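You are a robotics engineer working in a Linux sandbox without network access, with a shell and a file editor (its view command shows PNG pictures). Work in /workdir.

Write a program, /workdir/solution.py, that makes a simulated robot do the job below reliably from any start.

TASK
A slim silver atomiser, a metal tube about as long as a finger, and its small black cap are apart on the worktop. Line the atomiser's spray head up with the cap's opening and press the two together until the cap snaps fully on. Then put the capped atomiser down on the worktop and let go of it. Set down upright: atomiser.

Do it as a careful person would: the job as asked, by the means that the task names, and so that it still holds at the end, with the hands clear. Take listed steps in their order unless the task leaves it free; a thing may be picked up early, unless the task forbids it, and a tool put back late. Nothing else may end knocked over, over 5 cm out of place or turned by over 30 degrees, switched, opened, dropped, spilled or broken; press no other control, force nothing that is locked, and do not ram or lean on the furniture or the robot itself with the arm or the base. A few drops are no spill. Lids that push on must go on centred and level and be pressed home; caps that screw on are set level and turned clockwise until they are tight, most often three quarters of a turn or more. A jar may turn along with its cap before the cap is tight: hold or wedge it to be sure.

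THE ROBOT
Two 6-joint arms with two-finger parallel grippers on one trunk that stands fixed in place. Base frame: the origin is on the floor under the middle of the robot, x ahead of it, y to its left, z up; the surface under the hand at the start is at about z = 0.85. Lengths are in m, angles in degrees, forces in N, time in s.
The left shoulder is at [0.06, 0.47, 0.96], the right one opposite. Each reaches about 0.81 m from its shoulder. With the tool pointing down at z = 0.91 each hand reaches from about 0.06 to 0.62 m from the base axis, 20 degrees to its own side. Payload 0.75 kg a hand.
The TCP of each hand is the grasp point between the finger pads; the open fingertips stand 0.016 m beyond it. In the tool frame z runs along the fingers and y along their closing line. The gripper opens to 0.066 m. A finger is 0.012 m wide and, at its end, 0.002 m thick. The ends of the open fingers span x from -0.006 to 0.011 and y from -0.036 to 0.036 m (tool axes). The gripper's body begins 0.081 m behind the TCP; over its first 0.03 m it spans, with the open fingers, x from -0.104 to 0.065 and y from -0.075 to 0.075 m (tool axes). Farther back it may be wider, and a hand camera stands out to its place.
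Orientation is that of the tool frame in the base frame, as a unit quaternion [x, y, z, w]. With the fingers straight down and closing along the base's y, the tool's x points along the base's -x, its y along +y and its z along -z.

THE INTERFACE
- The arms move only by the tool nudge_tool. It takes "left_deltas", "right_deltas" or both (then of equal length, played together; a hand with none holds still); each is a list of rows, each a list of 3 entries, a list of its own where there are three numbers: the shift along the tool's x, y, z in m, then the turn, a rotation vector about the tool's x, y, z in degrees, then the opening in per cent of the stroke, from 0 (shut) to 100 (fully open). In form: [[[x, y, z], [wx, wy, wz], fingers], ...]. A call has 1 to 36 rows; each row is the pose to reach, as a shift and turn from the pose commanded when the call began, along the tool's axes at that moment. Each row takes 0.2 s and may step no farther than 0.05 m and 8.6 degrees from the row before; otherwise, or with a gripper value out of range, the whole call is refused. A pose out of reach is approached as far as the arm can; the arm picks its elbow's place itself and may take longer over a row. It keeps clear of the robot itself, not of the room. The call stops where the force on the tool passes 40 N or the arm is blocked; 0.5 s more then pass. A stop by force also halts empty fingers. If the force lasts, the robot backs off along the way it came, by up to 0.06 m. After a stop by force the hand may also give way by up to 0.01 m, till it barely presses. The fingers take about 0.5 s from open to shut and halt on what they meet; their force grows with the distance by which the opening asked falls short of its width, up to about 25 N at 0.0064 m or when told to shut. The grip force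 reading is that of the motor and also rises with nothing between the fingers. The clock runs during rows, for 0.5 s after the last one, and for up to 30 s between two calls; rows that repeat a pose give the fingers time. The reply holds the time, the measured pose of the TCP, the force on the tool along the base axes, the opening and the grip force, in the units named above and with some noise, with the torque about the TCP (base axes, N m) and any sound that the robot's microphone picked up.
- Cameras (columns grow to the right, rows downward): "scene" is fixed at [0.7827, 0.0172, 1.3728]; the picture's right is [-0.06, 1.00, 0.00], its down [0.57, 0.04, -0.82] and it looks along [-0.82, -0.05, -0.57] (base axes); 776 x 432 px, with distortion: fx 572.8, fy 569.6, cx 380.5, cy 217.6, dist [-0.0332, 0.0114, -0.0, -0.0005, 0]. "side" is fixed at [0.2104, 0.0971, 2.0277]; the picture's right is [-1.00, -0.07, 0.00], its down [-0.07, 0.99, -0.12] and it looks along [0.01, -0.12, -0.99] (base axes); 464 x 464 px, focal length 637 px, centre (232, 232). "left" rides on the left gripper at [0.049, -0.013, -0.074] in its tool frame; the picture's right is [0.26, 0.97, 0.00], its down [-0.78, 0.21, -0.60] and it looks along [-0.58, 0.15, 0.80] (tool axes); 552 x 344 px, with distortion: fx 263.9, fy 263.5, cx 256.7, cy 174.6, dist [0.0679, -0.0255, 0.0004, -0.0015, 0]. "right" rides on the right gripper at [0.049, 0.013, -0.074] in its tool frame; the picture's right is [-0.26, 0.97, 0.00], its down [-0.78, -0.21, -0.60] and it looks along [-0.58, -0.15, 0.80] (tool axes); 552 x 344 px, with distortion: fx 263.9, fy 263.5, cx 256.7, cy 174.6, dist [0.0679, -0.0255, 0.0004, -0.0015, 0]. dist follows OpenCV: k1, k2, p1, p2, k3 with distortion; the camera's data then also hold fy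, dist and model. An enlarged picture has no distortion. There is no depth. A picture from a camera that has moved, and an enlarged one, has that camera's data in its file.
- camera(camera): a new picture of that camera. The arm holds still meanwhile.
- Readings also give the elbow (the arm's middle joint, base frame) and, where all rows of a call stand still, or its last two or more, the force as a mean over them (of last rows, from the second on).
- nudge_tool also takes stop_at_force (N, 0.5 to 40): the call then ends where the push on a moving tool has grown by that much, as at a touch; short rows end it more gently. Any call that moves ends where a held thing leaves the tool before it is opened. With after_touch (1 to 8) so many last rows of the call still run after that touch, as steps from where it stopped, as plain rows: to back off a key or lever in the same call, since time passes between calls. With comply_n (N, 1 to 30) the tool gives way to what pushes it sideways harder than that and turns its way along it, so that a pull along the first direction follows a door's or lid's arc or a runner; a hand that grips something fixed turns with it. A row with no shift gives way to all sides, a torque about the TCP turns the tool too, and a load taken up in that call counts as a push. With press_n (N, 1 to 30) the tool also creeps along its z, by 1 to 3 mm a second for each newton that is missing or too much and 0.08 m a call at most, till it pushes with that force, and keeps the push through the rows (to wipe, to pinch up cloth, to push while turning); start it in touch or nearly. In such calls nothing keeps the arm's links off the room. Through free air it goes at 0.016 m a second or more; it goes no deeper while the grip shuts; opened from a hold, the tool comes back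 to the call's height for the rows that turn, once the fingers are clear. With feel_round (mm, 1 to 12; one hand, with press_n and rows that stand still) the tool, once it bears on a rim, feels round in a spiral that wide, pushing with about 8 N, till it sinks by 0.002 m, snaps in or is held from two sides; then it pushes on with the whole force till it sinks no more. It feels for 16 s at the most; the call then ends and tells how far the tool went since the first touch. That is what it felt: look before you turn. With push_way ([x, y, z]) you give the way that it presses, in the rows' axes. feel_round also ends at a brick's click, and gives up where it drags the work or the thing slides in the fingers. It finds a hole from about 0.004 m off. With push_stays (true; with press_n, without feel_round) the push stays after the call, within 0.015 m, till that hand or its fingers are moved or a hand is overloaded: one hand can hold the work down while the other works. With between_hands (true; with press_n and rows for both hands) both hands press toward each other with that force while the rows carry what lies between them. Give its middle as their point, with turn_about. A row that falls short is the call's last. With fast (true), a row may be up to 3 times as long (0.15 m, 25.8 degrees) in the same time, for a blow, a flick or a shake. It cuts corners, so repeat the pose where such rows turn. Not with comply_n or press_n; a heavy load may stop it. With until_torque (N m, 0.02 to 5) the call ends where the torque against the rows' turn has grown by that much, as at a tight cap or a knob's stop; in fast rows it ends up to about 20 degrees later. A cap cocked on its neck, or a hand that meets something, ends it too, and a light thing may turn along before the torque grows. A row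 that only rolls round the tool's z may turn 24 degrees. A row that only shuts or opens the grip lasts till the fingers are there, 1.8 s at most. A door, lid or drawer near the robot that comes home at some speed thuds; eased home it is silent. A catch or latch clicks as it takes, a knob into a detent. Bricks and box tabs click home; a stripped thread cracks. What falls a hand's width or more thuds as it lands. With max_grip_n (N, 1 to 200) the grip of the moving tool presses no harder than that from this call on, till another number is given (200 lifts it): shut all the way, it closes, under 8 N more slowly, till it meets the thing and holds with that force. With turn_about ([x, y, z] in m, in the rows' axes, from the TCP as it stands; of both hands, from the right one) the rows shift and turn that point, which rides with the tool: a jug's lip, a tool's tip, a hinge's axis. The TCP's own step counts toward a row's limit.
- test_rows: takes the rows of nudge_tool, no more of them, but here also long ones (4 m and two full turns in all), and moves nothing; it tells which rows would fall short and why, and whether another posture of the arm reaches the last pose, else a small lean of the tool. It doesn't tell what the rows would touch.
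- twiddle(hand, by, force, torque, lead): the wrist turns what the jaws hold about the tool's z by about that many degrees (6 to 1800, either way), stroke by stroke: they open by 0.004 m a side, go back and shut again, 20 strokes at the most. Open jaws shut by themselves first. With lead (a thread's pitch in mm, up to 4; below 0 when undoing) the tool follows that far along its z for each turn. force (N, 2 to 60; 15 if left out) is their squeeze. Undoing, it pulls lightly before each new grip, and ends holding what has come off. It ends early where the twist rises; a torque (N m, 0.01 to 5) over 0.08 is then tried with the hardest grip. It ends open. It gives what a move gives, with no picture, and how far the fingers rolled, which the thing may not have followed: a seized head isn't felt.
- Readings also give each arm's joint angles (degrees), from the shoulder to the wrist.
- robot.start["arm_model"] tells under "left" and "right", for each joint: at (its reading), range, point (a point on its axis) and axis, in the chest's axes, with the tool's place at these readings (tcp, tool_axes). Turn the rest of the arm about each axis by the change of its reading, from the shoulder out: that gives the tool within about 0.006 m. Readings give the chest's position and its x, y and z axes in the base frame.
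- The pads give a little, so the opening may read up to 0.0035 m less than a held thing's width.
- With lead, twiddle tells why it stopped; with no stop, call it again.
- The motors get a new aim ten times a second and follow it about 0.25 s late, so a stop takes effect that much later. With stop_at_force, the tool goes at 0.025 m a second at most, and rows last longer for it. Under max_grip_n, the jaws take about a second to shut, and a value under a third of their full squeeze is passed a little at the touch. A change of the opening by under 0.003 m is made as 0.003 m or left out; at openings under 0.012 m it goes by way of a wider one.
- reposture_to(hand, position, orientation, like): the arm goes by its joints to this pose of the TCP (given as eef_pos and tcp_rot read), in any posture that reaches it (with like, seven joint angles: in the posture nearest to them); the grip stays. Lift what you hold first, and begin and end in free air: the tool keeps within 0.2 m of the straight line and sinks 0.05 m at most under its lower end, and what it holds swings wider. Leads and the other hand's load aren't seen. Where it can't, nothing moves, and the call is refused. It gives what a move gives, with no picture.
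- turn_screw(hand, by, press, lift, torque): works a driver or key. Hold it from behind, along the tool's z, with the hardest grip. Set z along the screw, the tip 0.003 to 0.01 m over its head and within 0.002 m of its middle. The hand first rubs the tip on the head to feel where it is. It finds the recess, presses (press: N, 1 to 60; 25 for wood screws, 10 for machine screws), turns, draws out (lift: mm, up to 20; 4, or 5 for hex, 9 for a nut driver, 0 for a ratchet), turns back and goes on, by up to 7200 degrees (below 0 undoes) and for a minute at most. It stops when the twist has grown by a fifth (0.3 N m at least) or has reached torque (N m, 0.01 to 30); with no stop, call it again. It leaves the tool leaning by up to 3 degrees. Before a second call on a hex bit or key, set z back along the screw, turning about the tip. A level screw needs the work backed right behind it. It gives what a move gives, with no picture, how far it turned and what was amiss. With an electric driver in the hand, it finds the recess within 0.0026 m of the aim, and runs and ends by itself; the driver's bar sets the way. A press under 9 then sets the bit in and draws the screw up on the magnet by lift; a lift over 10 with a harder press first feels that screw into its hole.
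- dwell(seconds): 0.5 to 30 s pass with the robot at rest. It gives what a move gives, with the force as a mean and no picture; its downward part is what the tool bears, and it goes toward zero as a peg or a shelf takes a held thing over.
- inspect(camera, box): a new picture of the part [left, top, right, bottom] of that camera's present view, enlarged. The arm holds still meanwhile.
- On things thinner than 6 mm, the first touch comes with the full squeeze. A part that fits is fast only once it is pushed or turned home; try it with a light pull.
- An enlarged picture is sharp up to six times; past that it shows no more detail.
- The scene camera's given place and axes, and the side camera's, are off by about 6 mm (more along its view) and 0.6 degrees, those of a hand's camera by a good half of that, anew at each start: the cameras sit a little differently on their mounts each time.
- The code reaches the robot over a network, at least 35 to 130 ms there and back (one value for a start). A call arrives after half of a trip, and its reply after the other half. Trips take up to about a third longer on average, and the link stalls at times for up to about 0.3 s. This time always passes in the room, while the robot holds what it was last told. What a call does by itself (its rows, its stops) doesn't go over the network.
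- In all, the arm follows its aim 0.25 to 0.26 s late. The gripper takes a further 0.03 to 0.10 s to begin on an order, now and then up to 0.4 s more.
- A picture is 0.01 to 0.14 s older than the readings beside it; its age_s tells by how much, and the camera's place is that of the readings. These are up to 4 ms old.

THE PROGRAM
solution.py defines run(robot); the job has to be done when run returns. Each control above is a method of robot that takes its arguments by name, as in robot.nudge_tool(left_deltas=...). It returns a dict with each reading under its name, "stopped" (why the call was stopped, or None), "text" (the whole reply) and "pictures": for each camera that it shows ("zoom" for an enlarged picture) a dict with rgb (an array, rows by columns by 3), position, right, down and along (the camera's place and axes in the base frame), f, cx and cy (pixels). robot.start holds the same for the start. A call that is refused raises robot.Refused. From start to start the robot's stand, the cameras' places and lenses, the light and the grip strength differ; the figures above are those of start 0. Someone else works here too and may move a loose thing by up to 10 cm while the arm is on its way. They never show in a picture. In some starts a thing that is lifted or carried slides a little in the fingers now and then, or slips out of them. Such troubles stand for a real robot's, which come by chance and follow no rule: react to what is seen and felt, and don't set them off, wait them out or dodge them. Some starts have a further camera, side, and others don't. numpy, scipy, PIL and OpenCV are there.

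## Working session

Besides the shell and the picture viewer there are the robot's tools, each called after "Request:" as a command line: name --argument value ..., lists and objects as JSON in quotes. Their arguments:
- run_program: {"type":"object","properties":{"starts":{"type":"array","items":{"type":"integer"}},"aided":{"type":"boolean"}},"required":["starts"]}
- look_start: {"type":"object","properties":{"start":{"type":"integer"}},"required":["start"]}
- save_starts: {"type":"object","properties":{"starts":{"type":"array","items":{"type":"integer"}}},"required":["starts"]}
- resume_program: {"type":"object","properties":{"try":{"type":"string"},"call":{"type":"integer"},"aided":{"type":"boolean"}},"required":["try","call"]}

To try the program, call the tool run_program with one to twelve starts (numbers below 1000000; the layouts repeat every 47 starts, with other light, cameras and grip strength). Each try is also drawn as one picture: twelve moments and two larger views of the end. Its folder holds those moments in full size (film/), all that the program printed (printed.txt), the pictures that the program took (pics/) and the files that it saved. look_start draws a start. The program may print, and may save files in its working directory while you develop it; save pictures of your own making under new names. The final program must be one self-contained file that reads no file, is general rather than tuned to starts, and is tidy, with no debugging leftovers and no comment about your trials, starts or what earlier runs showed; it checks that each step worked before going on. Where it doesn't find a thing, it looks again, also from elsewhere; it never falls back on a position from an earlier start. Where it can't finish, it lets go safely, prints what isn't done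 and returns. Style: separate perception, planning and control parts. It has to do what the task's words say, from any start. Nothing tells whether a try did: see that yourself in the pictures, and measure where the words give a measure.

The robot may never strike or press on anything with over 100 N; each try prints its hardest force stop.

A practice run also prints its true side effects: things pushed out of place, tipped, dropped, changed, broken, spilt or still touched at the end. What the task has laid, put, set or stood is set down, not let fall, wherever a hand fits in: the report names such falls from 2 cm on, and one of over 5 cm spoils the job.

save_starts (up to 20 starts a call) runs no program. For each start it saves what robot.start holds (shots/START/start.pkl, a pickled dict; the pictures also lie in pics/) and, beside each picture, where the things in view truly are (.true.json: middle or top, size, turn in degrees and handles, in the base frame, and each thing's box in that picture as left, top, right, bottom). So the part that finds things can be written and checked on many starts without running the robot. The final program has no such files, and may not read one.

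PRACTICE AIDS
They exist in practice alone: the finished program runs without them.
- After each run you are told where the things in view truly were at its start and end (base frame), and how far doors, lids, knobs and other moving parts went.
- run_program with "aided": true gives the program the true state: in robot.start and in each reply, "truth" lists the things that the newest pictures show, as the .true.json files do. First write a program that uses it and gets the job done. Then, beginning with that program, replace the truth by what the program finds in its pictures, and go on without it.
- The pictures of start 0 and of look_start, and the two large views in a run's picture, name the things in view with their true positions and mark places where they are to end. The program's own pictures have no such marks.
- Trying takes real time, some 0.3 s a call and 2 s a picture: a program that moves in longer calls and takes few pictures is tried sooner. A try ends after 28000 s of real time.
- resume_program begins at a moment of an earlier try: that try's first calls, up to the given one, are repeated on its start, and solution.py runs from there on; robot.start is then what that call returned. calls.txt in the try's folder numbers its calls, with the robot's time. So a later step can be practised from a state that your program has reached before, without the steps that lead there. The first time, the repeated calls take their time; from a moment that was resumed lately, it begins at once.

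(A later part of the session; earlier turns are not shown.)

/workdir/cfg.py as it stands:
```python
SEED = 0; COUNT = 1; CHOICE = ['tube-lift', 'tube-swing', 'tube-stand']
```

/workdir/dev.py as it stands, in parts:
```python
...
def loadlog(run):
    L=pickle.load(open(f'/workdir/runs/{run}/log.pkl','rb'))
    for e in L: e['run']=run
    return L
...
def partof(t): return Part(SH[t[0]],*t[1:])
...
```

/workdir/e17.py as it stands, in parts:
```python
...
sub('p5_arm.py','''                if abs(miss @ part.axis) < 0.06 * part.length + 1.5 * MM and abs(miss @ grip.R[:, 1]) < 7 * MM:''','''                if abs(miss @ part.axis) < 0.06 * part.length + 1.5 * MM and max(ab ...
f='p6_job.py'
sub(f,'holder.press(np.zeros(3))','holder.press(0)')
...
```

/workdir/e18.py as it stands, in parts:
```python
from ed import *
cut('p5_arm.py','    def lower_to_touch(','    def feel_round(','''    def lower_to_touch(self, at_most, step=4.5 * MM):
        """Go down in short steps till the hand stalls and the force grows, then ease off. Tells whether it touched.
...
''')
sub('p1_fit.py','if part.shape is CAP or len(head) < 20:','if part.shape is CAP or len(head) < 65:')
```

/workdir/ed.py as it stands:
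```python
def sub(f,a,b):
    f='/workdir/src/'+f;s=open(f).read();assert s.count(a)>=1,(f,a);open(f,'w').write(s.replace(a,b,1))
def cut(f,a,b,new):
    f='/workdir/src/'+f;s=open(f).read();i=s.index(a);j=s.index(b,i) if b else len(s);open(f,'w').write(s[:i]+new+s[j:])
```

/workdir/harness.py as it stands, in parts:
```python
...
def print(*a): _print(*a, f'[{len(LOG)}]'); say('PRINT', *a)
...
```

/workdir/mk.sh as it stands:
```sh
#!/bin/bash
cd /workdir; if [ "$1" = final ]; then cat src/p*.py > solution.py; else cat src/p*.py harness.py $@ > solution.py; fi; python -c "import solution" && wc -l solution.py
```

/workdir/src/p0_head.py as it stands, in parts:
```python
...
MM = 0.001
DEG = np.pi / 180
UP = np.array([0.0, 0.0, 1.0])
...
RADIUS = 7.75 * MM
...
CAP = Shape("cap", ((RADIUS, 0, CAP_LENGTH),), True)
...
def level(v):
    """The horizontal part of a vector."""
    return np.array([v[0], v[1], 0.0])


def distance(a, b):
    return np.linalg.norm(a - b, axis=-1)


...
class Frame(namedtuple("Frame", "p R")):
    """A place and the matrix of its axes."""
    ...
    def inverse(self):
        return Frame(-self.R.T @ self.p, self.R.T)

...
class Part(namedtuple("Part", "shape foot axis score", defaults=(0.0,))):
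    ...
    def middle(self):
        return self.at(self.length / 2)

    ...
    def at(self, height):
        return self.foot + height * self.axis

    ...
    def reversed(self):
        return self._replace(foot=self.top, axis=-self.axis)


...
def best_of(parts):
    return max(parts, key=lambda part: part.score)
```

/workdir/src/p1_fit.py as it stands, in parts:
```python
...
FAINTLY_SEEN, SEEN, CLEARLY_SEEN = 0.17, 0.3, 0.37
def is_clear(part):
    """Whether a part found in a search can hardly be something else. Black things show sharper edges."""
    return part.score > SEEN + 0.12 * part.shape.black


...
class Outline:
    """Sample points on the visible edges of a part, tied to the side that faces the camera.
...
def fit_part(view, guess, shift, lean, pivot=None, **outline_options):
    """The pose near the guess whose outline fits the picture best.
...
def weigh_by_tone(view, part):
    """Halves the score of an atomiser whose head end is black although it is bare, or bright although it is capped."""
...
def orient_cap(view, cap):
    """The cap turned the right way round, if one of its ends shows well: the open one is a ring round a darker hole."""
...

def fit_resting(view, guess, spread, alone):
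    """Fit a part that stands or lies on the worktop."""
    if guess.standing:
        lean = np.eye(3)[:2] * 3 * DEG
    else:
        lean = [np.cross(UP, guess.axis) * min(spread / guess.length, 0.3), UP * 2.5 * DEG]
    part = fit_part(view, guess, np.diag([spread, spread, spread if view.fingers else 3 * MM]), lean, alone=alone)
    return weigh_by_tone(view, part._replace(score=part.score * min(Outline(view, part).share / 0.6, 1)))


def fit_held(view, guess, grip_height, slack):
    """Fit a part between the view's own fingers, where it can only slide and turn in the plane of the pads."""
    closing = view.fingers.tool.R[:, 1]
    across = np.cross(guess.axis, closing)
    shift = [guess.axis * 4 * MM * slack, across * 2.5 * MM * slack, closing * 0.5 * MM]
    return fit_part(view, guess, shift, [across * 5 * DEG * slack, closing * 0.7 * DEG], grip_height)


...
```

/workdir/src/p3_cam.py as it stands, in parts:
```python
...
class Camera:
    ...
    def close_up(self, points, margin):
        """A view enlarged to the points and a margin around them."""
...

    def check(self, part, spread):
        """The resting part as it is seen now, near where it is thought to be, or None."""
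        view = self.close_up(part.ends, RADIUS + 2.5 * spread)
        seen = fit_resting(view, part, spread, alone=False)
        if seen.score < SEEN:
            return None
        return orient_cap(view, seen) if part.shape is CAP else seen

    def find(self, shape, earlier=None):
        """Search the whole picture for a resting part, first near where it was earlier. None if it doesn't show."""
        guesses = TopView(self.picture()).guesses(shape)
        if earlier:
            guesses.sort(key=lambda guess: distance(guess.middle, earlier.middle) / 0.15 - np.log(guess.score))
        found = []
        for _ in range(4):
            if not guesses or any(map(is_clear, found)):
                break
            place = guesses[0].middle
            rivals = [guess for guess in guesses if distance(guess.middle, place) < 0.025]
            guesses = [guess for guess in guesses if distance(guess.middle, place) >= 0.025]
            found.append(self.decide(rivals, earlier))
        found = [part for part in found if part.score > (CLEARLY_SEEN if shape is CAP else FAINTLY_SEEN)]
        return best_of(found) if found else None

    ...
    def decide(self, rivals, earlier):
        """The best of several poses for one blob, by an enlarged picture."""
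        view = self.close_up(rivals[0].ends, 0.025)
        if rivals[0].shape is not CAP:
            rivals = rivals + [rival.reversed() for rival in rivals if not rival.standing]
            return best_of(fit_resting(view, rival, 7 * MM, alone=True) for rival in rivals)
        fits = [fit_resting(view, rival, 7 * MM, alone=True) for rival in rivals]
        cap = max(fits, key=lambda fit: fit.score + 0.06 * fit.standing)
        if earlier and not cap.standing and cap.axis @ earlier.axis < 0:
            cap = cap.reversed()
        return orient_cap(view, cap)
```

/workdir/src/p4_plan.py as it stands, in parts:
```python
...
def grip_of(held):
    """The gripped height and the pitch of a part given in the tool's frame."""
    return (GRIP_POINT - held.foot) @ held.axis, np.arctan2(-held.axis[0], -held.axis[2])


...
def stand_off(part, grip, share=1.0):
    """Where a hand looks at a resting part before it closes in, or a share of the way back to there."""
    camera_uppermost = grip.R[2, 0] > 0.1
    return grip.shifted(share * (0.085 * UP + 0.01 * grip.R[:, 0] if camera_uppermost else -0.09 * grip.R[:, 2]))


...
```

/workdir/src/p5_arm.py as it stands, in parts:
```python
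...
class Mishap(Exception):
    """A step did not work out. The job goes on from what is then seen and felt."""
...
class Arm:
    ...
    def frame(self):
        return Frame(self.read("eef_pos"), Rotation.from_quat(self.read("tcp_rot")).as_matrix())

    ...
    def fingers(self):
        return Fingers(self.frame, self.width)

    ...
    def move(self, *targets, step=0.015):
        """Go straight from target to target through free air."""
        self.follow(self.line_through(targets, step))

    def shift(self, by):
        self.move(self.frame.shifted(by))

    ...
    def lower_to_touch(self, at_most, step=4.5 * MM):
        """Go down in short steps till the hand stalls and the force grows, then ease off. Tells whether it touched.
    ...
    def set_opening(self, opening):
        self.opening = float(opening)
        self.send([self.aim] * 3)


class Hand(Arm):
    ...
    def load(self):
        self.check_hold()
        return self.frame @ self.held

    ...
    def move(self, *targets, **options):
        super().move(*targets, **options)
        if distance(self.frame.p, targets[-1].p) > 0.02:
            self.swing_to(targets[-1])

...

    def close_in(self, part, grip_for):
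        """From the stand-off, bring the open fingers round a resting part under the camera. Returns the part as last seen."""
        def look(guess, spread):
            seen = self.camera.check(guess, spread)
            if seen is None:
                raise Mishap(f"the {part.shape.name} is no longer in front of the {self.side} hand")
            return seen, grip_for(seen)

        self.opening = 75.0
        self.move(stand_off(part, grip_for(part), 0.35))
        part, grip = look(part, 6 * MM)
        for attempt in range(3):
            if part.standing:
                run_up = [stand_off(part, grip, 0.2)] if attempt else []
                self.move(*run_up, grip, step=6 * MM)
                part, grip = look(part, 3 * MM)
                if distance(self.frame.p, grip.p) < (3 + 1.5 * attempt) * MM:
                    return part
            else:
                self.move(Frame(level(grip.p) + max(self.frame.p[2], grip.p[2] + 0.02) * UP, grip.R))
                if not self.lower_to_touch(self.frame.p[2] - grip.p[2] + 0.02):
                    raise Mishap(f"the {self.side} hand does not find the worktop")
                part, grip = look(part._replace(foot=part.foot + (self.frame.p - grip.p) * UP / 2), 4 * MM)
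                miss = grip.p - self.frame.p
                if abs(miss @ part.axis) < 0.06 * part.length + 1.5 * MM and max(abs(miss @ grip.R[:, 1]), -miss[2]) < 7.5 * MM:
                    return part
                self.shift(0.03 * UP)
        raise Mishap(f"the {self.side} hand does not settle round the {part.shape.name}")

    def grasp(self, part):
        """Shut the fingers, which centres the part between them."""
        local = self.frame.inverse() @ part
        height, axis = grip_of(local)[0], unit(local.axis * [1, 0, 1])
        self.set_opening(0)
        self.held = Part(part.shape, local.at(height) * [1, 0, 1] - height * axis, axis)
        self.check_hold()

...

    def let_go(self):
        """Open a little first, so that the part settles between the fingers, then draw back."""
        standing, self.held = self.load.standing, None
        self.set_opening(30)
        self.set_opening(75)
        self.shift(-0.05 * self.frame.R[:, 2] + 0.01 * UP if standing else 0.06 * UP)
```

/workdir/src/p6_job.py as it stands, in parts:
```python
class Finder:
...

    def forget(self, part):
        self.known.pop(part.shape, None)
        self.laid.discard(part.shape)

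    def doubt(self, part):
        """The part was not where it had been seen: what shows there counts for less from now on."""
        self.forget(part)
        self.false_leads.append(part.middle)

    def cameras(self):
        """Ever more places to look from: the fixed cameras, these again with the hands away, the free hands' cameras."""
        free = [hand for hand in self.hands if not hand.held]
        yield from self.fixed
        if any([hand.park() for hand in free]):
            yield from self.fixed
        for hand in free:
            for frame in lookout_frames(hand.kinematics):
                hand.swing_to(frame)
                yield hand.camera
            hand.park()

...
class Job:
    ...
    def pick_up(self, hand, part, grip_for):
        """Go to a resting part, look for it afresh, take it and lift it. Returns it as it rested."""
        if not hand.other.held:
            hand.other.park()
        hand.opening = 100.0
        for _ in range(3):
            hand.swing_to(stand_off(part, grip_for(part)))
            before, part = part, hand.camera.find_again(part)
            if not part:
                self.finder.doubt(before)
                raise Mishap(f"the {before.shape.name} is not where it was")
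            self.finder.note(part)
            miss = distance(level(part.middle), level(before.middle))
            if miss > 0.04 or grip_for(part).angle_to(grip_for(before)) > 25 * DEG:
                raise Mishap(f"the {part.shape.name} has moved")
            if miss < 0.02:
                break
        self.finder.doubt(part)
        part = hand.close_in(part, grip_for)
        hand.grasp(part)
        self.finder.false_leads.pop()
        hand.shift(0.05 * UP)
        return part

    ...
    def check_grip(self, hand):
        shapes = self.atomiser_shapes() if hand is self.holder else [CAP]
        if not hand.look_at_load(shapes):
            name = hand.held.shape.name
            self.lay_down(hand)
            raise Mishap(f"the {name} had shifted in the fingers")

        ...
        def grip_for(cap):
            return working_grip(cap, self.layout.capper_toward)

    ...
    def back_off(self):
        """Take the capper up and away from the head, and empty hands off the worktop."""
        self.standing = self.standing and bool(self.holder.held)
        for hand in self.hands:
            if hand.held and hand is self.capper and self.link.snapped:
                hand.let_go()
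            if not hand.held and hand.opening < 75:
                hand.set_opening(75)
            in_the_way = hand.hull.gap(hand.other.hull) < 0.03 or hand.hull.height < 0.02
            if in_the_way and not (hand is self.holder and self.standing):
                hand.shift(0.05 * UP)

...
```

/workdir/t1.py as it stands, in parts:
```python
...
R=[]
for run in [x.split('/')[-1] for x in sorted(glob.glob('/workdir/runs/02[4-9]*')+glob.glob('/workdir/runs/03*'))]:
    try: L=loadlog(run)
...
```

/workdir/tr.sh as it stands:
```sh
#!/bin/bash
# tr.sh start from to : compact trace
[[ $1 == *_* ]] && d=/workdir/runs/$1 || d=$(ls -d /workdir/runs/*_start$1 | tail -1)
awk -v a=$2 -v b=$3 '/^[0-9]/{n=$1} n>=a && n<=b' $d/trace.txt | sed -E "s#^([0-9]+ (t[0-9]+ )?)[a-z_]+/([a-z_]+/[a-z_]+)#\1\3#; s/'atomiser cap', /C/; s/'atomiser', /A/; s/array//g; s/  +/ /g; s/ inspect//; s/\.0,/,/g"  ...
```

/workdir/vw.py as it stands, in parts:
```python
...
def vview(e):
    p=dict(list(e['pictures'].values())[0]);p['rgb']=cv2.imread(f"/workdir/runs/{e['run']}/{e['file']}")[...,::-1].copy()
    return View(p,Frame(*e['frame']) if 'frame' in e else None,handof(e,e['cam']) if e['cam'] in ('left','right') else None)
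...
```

```bash
cd /workdir && cat > t2.py <<'E'
from vw import *
R=[]
for run in [x.split('/')[-1] for x in sorted(glob.glob('/workdir/runs/02[7-9]*')+glob.glob('/workdir/runs/03*'))]:
    try: L=loadlog(run)
    except Exception: continue
    prev=None;n=0
    for i,e in enumerate(L):
        if e['fits'] and e['tag'].endswith('check') and e['cam'] in('left','right'):
            p=partof(e['fits'][-1]['fit'])
            if not p.standing and 'press' in L[i-1]['tag'] and prev is not None and n<3:
                v=vview(e);T=v.fingers.tool;n+=1
                g=prev._replace(foot=prev.foot+(T.p[2]-6.5*MM-prev.middle[2])*UP)
                lean = [np.cross(UP, g.axis) * 0.004/g.length, UP * 2.5 * DEG]
                q=fit_part(v,g,np.diag([4,4,1.5])*MM,lean)
                f=lambda p:(round(p.score,2),np.round(grip_of(T.inverse()@p)[0]*1000,1),np.round(grip_of(T.inverse()@p)[1]/DEG,1),np.round((T.inverse()@p).at(grip_of(T.inverse()@p)[0])[2]*1000,1))
                nxt=[x for x in L[i:i+8] if x['tag'].endswith('look_at_load') and x['fits']]
                h=''
                if nxt:
                    r=partof(nxt[0]['fits'][-1]['fit']);T0=T;T=vview(nxt[0]).fingers.tool;h=f(r);T=T0
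                print(run[1:].replace('_start','_'),i,*f(p),'|',*f(q),'|',*h)
            prev=p
E
python t2.py
```

```text
27_101 39 0.46 42.0 57.9 10.1 | 0.45 42.1 57.7 10.0 | 0.53 42.3 56.9 14.8
27_103 23 0.51 42.6 57.7 12.4 | 0.49 42.7 58.5 11.6 | 0.51 41.4 62.0 11.6
27_105 32 0.61 39.3 59.7 23.9 | 0.39 42.4 66.9 11.0 |
27_105 79 0.59 37.9 -62.7 16.0 | 0.34 40.9 -62.6 7.3 |
27_105 93 0.55 41.6 -63.6 10.8 | 0.54 41.5 -63.5 10.7 |
27_106 34 0.59 42.1 59.2 10.4 | 0.59 42.1 59.2 10.4 | 0.69 42.4 59.7 10.5
27_108 43 0.55 40.1 58.7 10.7 | 0.54 40.1 58.6 10.7 | 0.53 39.2 60.3 11.1
27_109 23 0.48 42.6 60.0 12.2 | 0.47 43.2 62.8 9.4 | 0.45 41.8 64.3 11.9
29_34 41 0.46 40.9 59.3 12.0 | 0.46 40.9 59.3 12.0 | 0.53 39.6 61.8 11.3
29_34 143 0.56 38.7 60.6 11.7 | 0.55 38.7 60.6 11.7 | 0.66 37.8 61.3 11.0
29_35 29 0.48 38.9 60.3 11.6 | 0.51 39.8 62.8 8.4 | 0.52 38.5 61.5 11.5
29_35 57 0.49 41.2 91.5 7.7 | 0.5 41.2 91.7 7.6 |
29_35 92 0.59 40.7 62.5 8.7 | 0.59 40.7 62.5 8.8 | 0.57 39.7 61.2 10.8
29_36 36 0.49 41.9 91.2 7.6 | 0.49 41.9 91.2 7.6 |
29_36 72 0.59 41.6 64.4 8.1 | 0.59 41.6 64.4 8.1 | 0.5 40.7 63.2 10.4
29_36 173 0.57 39.6 62.3 10.5 | 0.56 39.6 62.2 10.4 | 0.64 38.7 62.0 10.6
29_37 23 0.51 41.8 60.9 11.0 | 0.5 41.8 61.0 10.8 | 0.45 42.0 62.3 10.2
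29_38 29 0.57 43.8 60.3 11.3 | 0.57 43.8 60.3 11.3 | 0.53 44.2 58.0 11.0
29_38 56 0.61 37.7 59.3 11.6 | 0.61 37.7 59.5 11.6 | 0.59 37.3 61.5 11.7
29_39 22 0.56 41.5 61.0 11.0 | 0.59 42.2 62.4 9.0 | 0.52 42.2 60.3 11.0
30_29 20 0.53 42.2 60.9 10.2 | 0.53 42.2 60.9 10.2 | 0.45 42.6 59.0 9.7
30_30 21 0.54 39.0 60.9 10.6 | 0.53 39.0 60.8 10.6 | 0.52 38.7 61.1 11.1
30_30 44 0.51 40.4 58.2 11.3 | 0.51 40.4 58.2 11.3 | 0.63 39.8 61.1 10.7
30_31 39 0.47 42.6 -88.8 8.8 | 0.46 42.6 -88.6 8.6 |
30_31 78 0.53 39.3 60.7 10.5 | 0.52 39.3 60.7 10.5 |
30_31 143 0.51 41.4 62.4 10.2 | 0.51 41.4 62.4 10.2 | 0.53 41.1 62.5 10.6
30_32 20 0.59 41.1 61.6 8.4 | 0.59 41.1 61.6 8.4 | 0.49 41.0 58.8 9.4
30_32 43 0.49 40.8 56.0 16.7 | 0.5 43.4 59.1 8.2 |
30_32 55 0.54 44.0 60.9 16.6 | 0.45 46.7 64.0 8.5 |
30_33 43 0.48 40.1 60.9 11.3 | 0.48 40.1 60.8 11.3 | 0.54 39.8 61.0 11.3
30_33 110 0.51 40.8 61.0 11.2 | 0.51 41.0 61.0 10.7 | 0.47 40.8 61.0 14.5
30_39 29 0.6 38.7 59.7 10.4 | 0.59 38.7 59.7 10.4 | 0.61 38.3 61.7 12.0
30_39 53 0.5 43.6 88.7 12.6 | 0.45 45.6 90.0 9.7 |
30_39 90 0.58 38.6 60.9 10.7 | 0.58 38.6 60.9 10.7 | 0.45 38.8 61.6 10.1
```

```bash
cd /workdir && python - <<'E'
from ed import *
cut('p1_fit.py','def fit_resting','def fit_held','''def fit_resting(view, guess, spread, height_spread, alone):
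    """Fit a part that stands or lies on the worktop."""
    if guess.standing:
        lean = np.eye(3)[:2] * 3 * DEG
    else:
        lean = [np.cross(UP, guess.axis) * min(spread / guess.length, 0.3), UP * 2.5 * DEG]
    part = fit_part(view, guess, np.diag([spread, spread, height_spread]), lean, alone=alone)
    return weigh_by_tone(view, part._replace(score=part.score * min(Outline(view, part).share / 0.6, 1)))


''')
cut('p3_cam.py','    def check(self','    def find(self','''    def check(self, part, spread, height_spread=None):
        """The resting part as it is seen now, near where it is thought to be, or None."""
        view = self.close_up(part.ends, RADIUS + 2.5 * spread)
        seen = fit_resting(view, part, spread, height_spread or (spread if self.arm else 3 * MM), alone=False)
        if seen.score < SEEN:
            return None
        return orient_cap(view, seen) if part.shape is CAP else seen

''')
cut('p3_cam.py','''        view = self.close_up(rivals[0].ends, 0.025)''','''        cap = max(fits''','''        view, shape = self.close_up(rivals[0].ends, 0.025), rivals[0].shape
        if shape is not CAP:
            rivals = rivals + [rival.reversed() for rival in rivals if not rival.standing]
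        fits = [fit_resting(view, rival, 7 * MM, (7 if self.arm else 3) * MM, alone=True) for rival in rivals]
        if shape is not CAP:
            return best_of(fits)
''')
cut('p5_arm.py','    def close_in','    def grasp','''    def look_at(self, part, *spreads):
        seen = self.camera.check(part, *spreads)
        if seen is None:
            raise Mishap(f"the {part.shape.name} is no longer in front of the {self.side} hand")
        return seen

    def close_in(self, part, grip_for):
        """From the stand-off, bring the open fingers round a resting part under the camera. Returns the part as last seen."""
        self.opening = 75.0
        self.move(stand_off(part, grip_for(part), 0.35))
        part = self.look_at(part, 6 * MM)
        reach_round = self.reach_round_standing if part.standing else self.reach_round_lying
        for attempt in range(3):
            part, in_place = reach_round(part, grip_for, attempt)
            if in_place:
                return part
        raise Mishap(f"the {self.side} hand does not settle round the {part.shape.name}")

    def reach_round_standing(self, part, grip_for, attempt):
        grip = grip_for(part)
        run_up = [stand_off(part, grip, 0.2)] if attempt else []
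        self.move(*run_up, grip, step=6 * MM)
        part = self.look_at(part, 3 * MM)
        return part, distance(self.frame.p, grip_for(part).p) < (3 + 1.5 * attempt) * MM

    def reach_round_lying(self, part, grip_for, attempt):
        """Set the fingertips on the worktop. That tells the part's height better than a picture does."""
        grip = grip_for(part)
        self.move(Frame(level(grip.p) + max(self.frame.p[2], grip.p[2] + 0.02) * UP, grip.R))
        if not self.lower_to_touch(self.frame.p[2] - grip.p[2] + 0.02):
            raise Mishap(f"the {self.side} hand does not find the worktop")
        above = (self.frame.p - grip.p)[2] - MM
        if above < (8 + 3 * attempt) * MM:
            part = self.look_at(part._replace(foot=part.foot + above * UP), 4 * MM, 1.5 * MM)
            miss = grip_for(part).p - self.frame.p
            if abs(miss @ part.axis) < 0.06 * part.length + (1.5 + attempt) * MM and abs(miss @ grip.R[:, 1]) < 7.5 * MM:
                return part, True
        self.shift(0.03 * UP)
        return part, False

''')
sub('p6_job.py','''        self.finder.doubt(part)
        part = hand.close_in(part, grip_for)
        hand.grasp(part)
        self.finder.false_leads.pop()
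        hand.shift(0.05 * UP)''','''        self.finder.forget(part, doubt=not is_clear(part))
        part = hand.close_in(part, grip_for)
        hand.grasp(part)
        hand.shift(0.045 * UP)''')
cut('p6_job.py','    def forget(self','    def cameras','''    def forget(self, part, doubt):
        """The part is no longer known to be there. With doubt, what shows at that place counts for less from now on."""
        self.known.pop(part.shape, None)
        self.laid.discard(part.shape)
        if doubt:
            self.false_leads.append(part.middle)

''')
sub('p6_job.py','self.finder.doubt(before)','self.finder.forget(before, doubt=True)')
sub('p6_job.py','self.finder.doubt(part)','self.finder.forget(part, doubt=True)')
E
grep -n "doubt" src/*.py; grep -n "fit_resting" *.py | cut -c1-80 | head; grep -n PRINT runs/030_start3[13]/trace.txt;  ./tr.sh 030_start33 50 112 "lower_to" | head -120
```

```text
src/p6_job.py:17:    def forget(self, part, doubt):
src/p6_job.py:18:        """The part is no longer known to be there. With doubt, what shows at that place counts for less from now on."""
src/p6_job.py:21:        if doubt:
src/p6_job.py:44:                doubts = sum(distance(part.middle, place) < 0.03 for place in self.false_leads)
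src/p6_job.py:45:                found.append(part._replace(score=part.score - 0.1 * doubts))
src/p6_job.py:113:                self.finder.forget(before, doubt=True)
src/p6_job.py:121:        self.finder.forget(part, doubt=not is_clear(part))
src/p6_job.py:158:        self.finder.forget(part, doubt=True)
f11.py:8:        v=vview(e);f=fit_resting(v,partof(e['fits'][0]['guess']),3*MM,F
f7.py:10:    t=time.time();F=[fit_resting(v,g,7*MM,True) for g in G];dt=(time.ti
f8.py:7:            t=time.time();f=fit_resting(v,g,sp*MM,al);print(i,sp,al,roun
solution.py:443:def fit_resting(view, guess, spread, alone):
solution.py:687:        seen = fit_resting(view, part, spread, alone=False)
solution.py:717:            return best_of(fit_resting(view, rival, 7 * MM, alon
solution.py:718:        fits = [fit_resting(view, rival, 7 * MM, alone=True) for
runs/030_start31/trace.txt:25:PRINT Starting over: the atomiser is no longer in front of the right hand.
runs/030_start31/trace.txt:97:PRINT Starting over: the atomiser had to be laid anew.
runs/030_start31/trace.txt:121:PRINT INJECT tube-lift 2 5
runs/030_start31/trace.txt:123:PRINT Starting over: the atomiser is not in the right hand.
runs/030_start31/trace.txt:398:PRINT The atomiser is capped and stands on the worktop.
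runs/030_start33/trace.txt:21:PRINT Starting over: the atomiser is no longer in front of the right hand.
runs/030_start33/trace.txt:92:PRINT INJECT tube-stand 1 2
runs/030_start33/trace.txt:94:PRINT Starting over: the atomiser is not in the right hand.
runs/030_start33/trace.txt:429:PRINT The atomiser is capped and stands on the worktop.
50 t85 move/move r 7 [ 388.1 -118.7 934. ] w 0.0086 Fz 1.0 
PRINT Starting over: the atomiser is not in the right hand.
51 t87 back_off/set_opening r 3 [ 388.1 -118.8 933.8] w 0.0497 Fz -0.5 
52 locate/find scene camera [(A[0.399, -0.113, 0.893], 59, 0), (C[0.4, 0.03, 0.862], -90, 0)]
53 find/decide scene [(A[0.399, -0.113, 0.893], 59, 0), (C[0.4, 0.03, 0.862], -90, 0)]
 fit atomis 0.01 [550.7 -8.1 857.1] [0.14 0.99 0. ] moved [-4.4 5.9 -0.7] 0.9
 fit atomis 0.09 [563.9 -6.8 858.8] [ 0.02 -1. 0.04] moved [8.8 7.3 1.1] 8.6
54 find/decide scene [(A[0.399, -0.113, 0.893], 59, 0), (C[0.4, 0.03, 0.862], -90, 0)]
 fit atomis 0.28 [ 413.1 -117.7 891.7] [0. 0.02 1. ] moved [ 6.2 -2.9 -1.3] 0.9
55 find/decide scene [(A[0.399, -0.113, 0.893], 59, 0), (C[0.4, 0.03, 0.862], -90, 0)]
 fit atomis 0.03 [608.8 141.6 858.7] [-0.65 0.76 0.04] moved [ 4.8 -1.2 1. ] 6.1
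 fit atomis 0.03 [607.4 140.7 856.4] [ 0.69 -0.73 -0.02] moved [ 3.4 -2.1 -1.4] 2.9
56 locate/find side camera [(A[0.399, -0.113, 0.893], 59, 0), (C[0.4, 0.03, 0.862], -90, 0)]
57 find/decide side [(A[0.399, -0.113, 0.893], 59, 0), (C[0.4, 0.03, 0.862], -90, 0)]
 fit atomis 0.03 [547.4 -20.7 857.7] [ 0.24 0.97 -0.03] moved [ 7.4 -6.1 -0.1] 3.3
 fit atomis 0.06 [538. -19.6 857.6] [-0.06 -1. -0. ] moved [-1.9 -5. -0.1] 7.6
58 find/decide side [(A[0.399, -0.113, 0.893], 59, 0), (C[0.4, 0.03, 0.862], -90, 0)]
 fit atomis 0.13 [227.8 334.3 893.7] [-0.02 0. 1. ] moved [-2.4 2.6 0.7] 1.2
59 find/decide side [(A[0.399, -0.113, 0.893], 59, 0), (C[0.4, 0.03, 0.862], -90, 0)]
 fit atomis 0.07 [ 363.7 -155.1 857.3] [ 0.37 0.93 -0.02] moved [-2.7 2.7 -0.4] 9.7
 fit atomis 0.08 [ 358.2 -152.2 856.7] [-0.09 -1. -0.03] moved [-8.2 5.6 -1.1] 7.5
60 find/decide side [(A[0.399, -0.113, 0.893], 59, 0), (C[0.4, 0.03, 0.862], -90, 0)]
 fit atomis 0.02 [571.2 133.2 858.6] [-0.61 0.79 0.01] moved [2.3 2.5 0.9] 1.8
 fit atomis 0.03 [570.9 144.9 858.8] [ 0.65 -0.76 0. ] moved [ 2. 14.1 1. ] 1.1
61 t106 park/swing_to r 34 [ 281.9 -269.9 1052.1] w 0.0497 Fz 5.0 
62 locate/find scene camera [(A[0.364, -0.122, 0.858], 104, 90), (C[0.4, 0.03, 0.862], -90, 0)]
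63 find/decide scene [(A[0.364, -0.122, 0.858], 104, 90), (C[0.4, 0.03, 0.862], -90, 0)]
 fit atomis -0.0 [ 651.9 -430.1 857.5] [0.32 0.95 0. ] moved [ 1.9 5.9 -0.3] 1.9
 fit atomis 0.01 [ 651.1 -431.2 858.1] [-0.36 -0.93 0.02] moved [1.2 4.9 0.4] 1.2
64 find/decide scene [(A[0.364, -0.122, 0.858], 104, 90), (C[0.4, 0.03, 0.862], -90, 0)]
 fit atomis 0.08 [ 623.9 -350.9 858.2] [-1. -0. 0.01] moved [ 1.1 -3.2 0.5] 0.8
 fit atomis 0.05 [ 617.5 -345.9 858.2] [ 1. -0.04 -0. ] moved [-5.2 1.9 0.4] 2.0
65 find/decide scene [(A[0.364, -0.122, 0.858], 104, 90), (C[0.4, 0.03, 0.862], -90, 0)]
 fit atomis 0.08 [563.2 -7.1 857.9] [0.41 0.91 0.03] moved [ 6. -6.1 0.2] 8.9
 fit atomis 0.07 [566.1 7. 860.7] [-0.15 -0.99 0.04] moved [8.9 8.1 3. ] 7.5
66 find/decide scene [(A[0.364, -0.122, 0.858], 104, 90), (C[0.4, 0.03, 0.862], -90, 0)]
 fit atomis 0.04 [ 586.6 -359.6 893.4] [ 0.01 -0.01 1. ] moved [ 1.8 -5.4 0.4] 0.5
67 locate/find side camera [(A[0.364, -0.122, 0.858], 104, 90), (C[0.4, 0.03, 0.862], -90, 0)]
68 find/decide side [(A[0.364, -0.122, 0.858], 104, 90), (C[0.4, 0.03, 0.862], -90, 0)]
 fit atomis 0.02 [547.3 -21.4 858. ] [ 0.23 0.97 -0.01] moved [ 7.2 -7.1 0.2] 2.3
 fit atomis 0.06 [538.3 -19.1 857.1] [-0.06 -1. 0. ] moved [-1.9 -4.9 -0.7] 7.9
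69 find/decide side [(A[0.364, -0.122, 0.858], 104, 90), (C[0.4, 0.03, 0.862], -90, 0)]
 fit atomis 0.39 [ 371.3 -122.9 856.2] [-0.97 -0.24 0.03] moved [-1.2 0.2 -1.6] 1.7
 fit atomis 0.06 [ 370. -122.8 859.1] [0.96 0.28 0.03] moved [-2.4 0.2 1.3] 3.2
70 t119 cameras/swing_to l 13 [ 260.3 100.3 1068. ] w 0.0659 Fz -8.5 
71 locate/find left camera [(A[0.364, -0.122, 0.858], 104, 90), (C[0.4, 0.03, 0.862], -90, 0)]
72 find/decide left [(A[0.364, -0.122, 0.858], 104, 90), (C[0.4, 0.03, 0.862], -90, 0)]
 fit atomis 0.04 [609.2 146.6 856.9] [-0.99 0.13 -0.03] moved [-3.6 11.5 -0.8] 3.0
 fit atomis 0.06 [609.4 129.9 863.1] [ 0.99 -0.16 0.01] moved [-3.4 -5.2 5.4] 0.8
73 t124 cameras/swing_to l 9 [ 379.2 98.6 1068.7] w 0.0659 Fz -11.8 
74 locate/find left camera [(A[0.364, -0.122, 0.858], 104, 90), (C[0.4, 0.03, 0.862], -90, 0)]
75 find/decide left [(A[0.364, -0.122, 0.858], 104, 90), (C[0.4, 0.03, 0.862], -90, 0)]
 fit atomis 0.1 [411.9 -13.1 897.6] [0.06 0.07 1. ] moved [ 6.2 -1.9 4.6] 5.1
76 t129 cameras/swing_to l 17 [ 279. 301.5 1070.5] w 0.0659 Fz 6.9 
77 locate/find left camera [(A[0.364, -0.122, 0.858], 104, 90), (C[0.4, 0.03, 0.862], -90, 0)]
78 find/decide left [(A[0.364, -0.122, 0.858], 104, 90), (C[0.4, 0.03, 0.862], -90, 0)]
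 fit atomis 0.07 [ 621.4 -147.7 855.8] [-1. 0.08 0.03] moved [-5.7 -7.6 -2. ] 3.1
 fit atomis 0.08 [ 625.7 -138.8 848. ] [ 1. -0.06 -0.02] moved [-1.4 1.3 -9.8] 1.8
79 t133 park/swing_to l 7 [ 279.6 271.2 1050.2] w 0.0659 Fz 6.4 
80 t136 cameras/swing_to r 13 [ 260.8 -101. 1063. ] w 0.0497 Fz -11.4 
81 locate/find right camera [(A[0.364, -0.122, 0.858], 104, 90), (C[0.4, 0.03, 0.862], -90, 0)]
82 find/decide right [(A[0.364, -0.122, 0.858], 104, 90), (C[0.4, 0.03, 0.862], -90, 0)]
 fit atomis 0.04 [609.8 -41.8 856.9] [-0.09 1. -0.03] moved [-2.9 1.5 -0.9] 1.7
 fit atomis 0.09 [611.4 -44.6 870.1] [ 0.13 -0.99 0.02] moved [-1.3 -1.2 12.4] 1.6
83 find/decide right [(A[0.364, -0.122, 0.858], 104, 90), (C[0.4, 0.03, 0.862], -90, 0)]
 fit atomis 0.05 [618.5 135. 860. ] [-0.58 0.81 0.06] moved [ 0.5 -3.1 2.2] 6.8
 fit atomis 0.04 [612.4 139.7 861. ] [ 0.6 -0.8 -0.02] moved [-5.6 1.7 3.3] 4.3
84 find/decide right [(A[0.364, -0.122, 0.858], 104, 90), (C[0.4, 0.03, 0.862], -90, 0)]
 fit atomis 0.1 [ 543. -317.5 856.7] [-0.09 1. 0.02] moved [ 1.8 5.1 -1. ] 1.7
 fit atomis 0.1 [ 535.7 -312.5 864.2] [ 0.02 -1. -0.04] moved [-5.4 10. 6.4] 6.2
85 find/decide right [(A[0.364, -0.122, 0.858], 104, 90), (C[0.4, 0.03, 0.862], -90, 0)]
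 fit atomis 0.11 [297.7 -12.4 889.1] [ 0.09 -0.09 0.99] moved [-4.3 0. -3.9] 7.0
86 t145 cameras/swing_to r 9 [ 377.8 -98.3 1068.2] w 0.0497 Fz -13.6 
87 locate/find right camera [(A[0.364, -0.122, 0.858], 104, 90), (C[0.4, 0.03, 0.862], -90, 0)]
88 find/decide right [(A[0.364, -0.122, 0.858], 104, 90), (C[0.4, 0.03, 0.862], -90, 0)]
 fit atomis 0.07 [590.2 -48.4 860.5] [-0.16 0.99 0.04] moved [-7.4 1.4 2.7] 2.2
 fit atomis 0.06 [595.2 -43.9 853.3] [ 0.2 -0.98 0. ] moved [-2.4 5.9 -4.5] 2.7
89 find/decide right [(A[0.364, -0.122, 0.858], 104, 90), (C[0.4, 0.03, 0.862], -90, 0)]
 fit atomis 0.03 [626.7 114.5 860.4] [-0.9 0.44 0.05] moved [ 6.2 -1.1 2.6] 3.1
 fit atomis 0.01 [619.5 116.3 857.4] [ 0.91 -0.41 -0. ] moved [-1. 0.7 -0.4] 0.7
90 find/decide right [(A[0.364, -0.122, 0.858], 104, 90), (C[0.4, 0.03, 0.862], -90, 0)]
 fit atomis 0.25 [ 374.3 -123.2 857.7] [-0.98 -0.19 0.02] moved [-8.1 -1. -0. ] 1.2
 fit atomis 0.14 [ 387.6 -120.3 861.4] [0.98 0.2 0.02] moved [5.2 1.9 3.7] 1.0
91 find/decide right [(A[0.364, -0.122, 0.858], 104, 90), (C[0.4, 0.03, 0.862], -90, 0)]
 fit atomis 0.14 [ 567.7 -265.2 854.9] [ 0.05 1. -0.02] moved [-1. 5.3 -2.9] 2.7
 fit atomis 0.07 [ 575.2 -265.7 855.2] [-0. -1. 0.03] moved [ 6.4 4.8 -2.6] 1.8
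92 t156 cameras/swing_to r 17 [ 280.6 -300.1 1074.7] w 0.0497 Fz 8.1 
93 locate/find right camera [(A[0.364, -0.122, 0.858], 104, 90), (C[0.4, 0.03, 0.862], -90, 0)]
94 find/decide right [(A[0.364, -0.122, 0.858], 104, 90), (C[0.4, 0.03, 0.862], -90, 0)]
 fit atomis 0.06 [ 542.3 -234.7 856.1] [ 0.03 1. -0.01] moved [-0.4 8.6 -1.6] 0.8
 fit atomis 0.04 [ 535.6 -242.6 850.5] [-0.04 -1. 0.01] moved [-7.1 0.7 -7.3] 0.4
95 t160 park/swing_to r 7 [ 281.6 -272.2 1051. ] w 0.0497 Fz 7.2 
96 t168 pick_up/swing_to r 35 [ 374.4 -121.9 945.4] w 0.0656 Fz -1.5 
97 find_again/find right camera [(A[0.364, -0.122, 0.858], 104, 90), (C[0.4, 0.03, 0.862], -90, 0)]
98 find/decide right [(A[0.364, -0.122, 0.858], 104, 90), (C[0.4, 0.03, 0.862], -90, 0)]
 fit atomis 0.34 [ 366.7 -117.4 857.4] [-0.98 -0.22 0.02] moved [-0.6 2.9 -0.4] 2.6
 fit atomis 0.13 [ 366.5 -114.9 854.6] [ 0.97 0.26 -0.01] moved [-0.9 5.5 -3.2] 0.7
99 t171 move/move r 5 [ 366.2 -116. 896. ] w 0.0497 Fz 5.9 
100 look/check right [(A[0.364, -0.122, 0.858], 104, 90), (C[0.4, 0.03, 0.862], -90, 0)]
 fit atomis 0.54 [ 364.8 -115.8 857.6] [-0.97 -0.22 0.01] moved [-1.9 1.6 0.3] 1.0
101 t172 move/move r 2 [ 359.7 -117.2 893.7] w 0.0497 Fz -1.8 
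110 look/check right camera [(A[0.364, -0.122, 0.858], 104, 90), (C[0.4, 0.03, 0.862], -90, 0)]
 fit atomis 0.51 [ 363.9 -115. 858.3] [-0.97 -0.23 0.01] moved [-0.9 0.8 -1.5] 0.2
111 t183 grasp/set_opening r 3 [ 360. -115.3 868.3] w 0.0143 Fz 0.0 
 >> grasp ('right', ([40.8, 61. ]), ([ 1.3, 0. , 11.2]))
112 t184 move/move r 5 [ 359.5 -115.6 914.4] w 0.0143 Fz -10.0 
```

```bash
cd /workdir && python - <<'E'
from ed import *
cut('p5_arm.py','    def let_go',None,'''    def let_go(self):
        """Open a little first, so that the part settles between the fingers, then draw back."""
        standing, self.held = self.load.standing, None
        self.set_opening(30)
        self.draw_back(standing)

    def draw_back(self, along_fingers=True):
        self.set_opening(75)
        self.shift(-0.05 * self.frame.R[:, 2] + 0.01 * UP if along_fingers else 0.06 * UP)
''')
sub('p6_job.py','''                hand.set_opening(75)
''','''                hand.draw_back()
''')
sub('p6_job.py','"""Take the capper up and away from the head, and empty hands off the worktop."""','"""Take the capper up and away from the head, and empty hands away from what they have lost."""')
E
echo "SEED = 0; COUNT = 1; CHOICE = ['cap-lift', 'cap-swing', 'cap-over', 'cap-on']" > cfg.py; ./mk.sh sc4.py cfg.py
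```

```text
1786 solution.py
```

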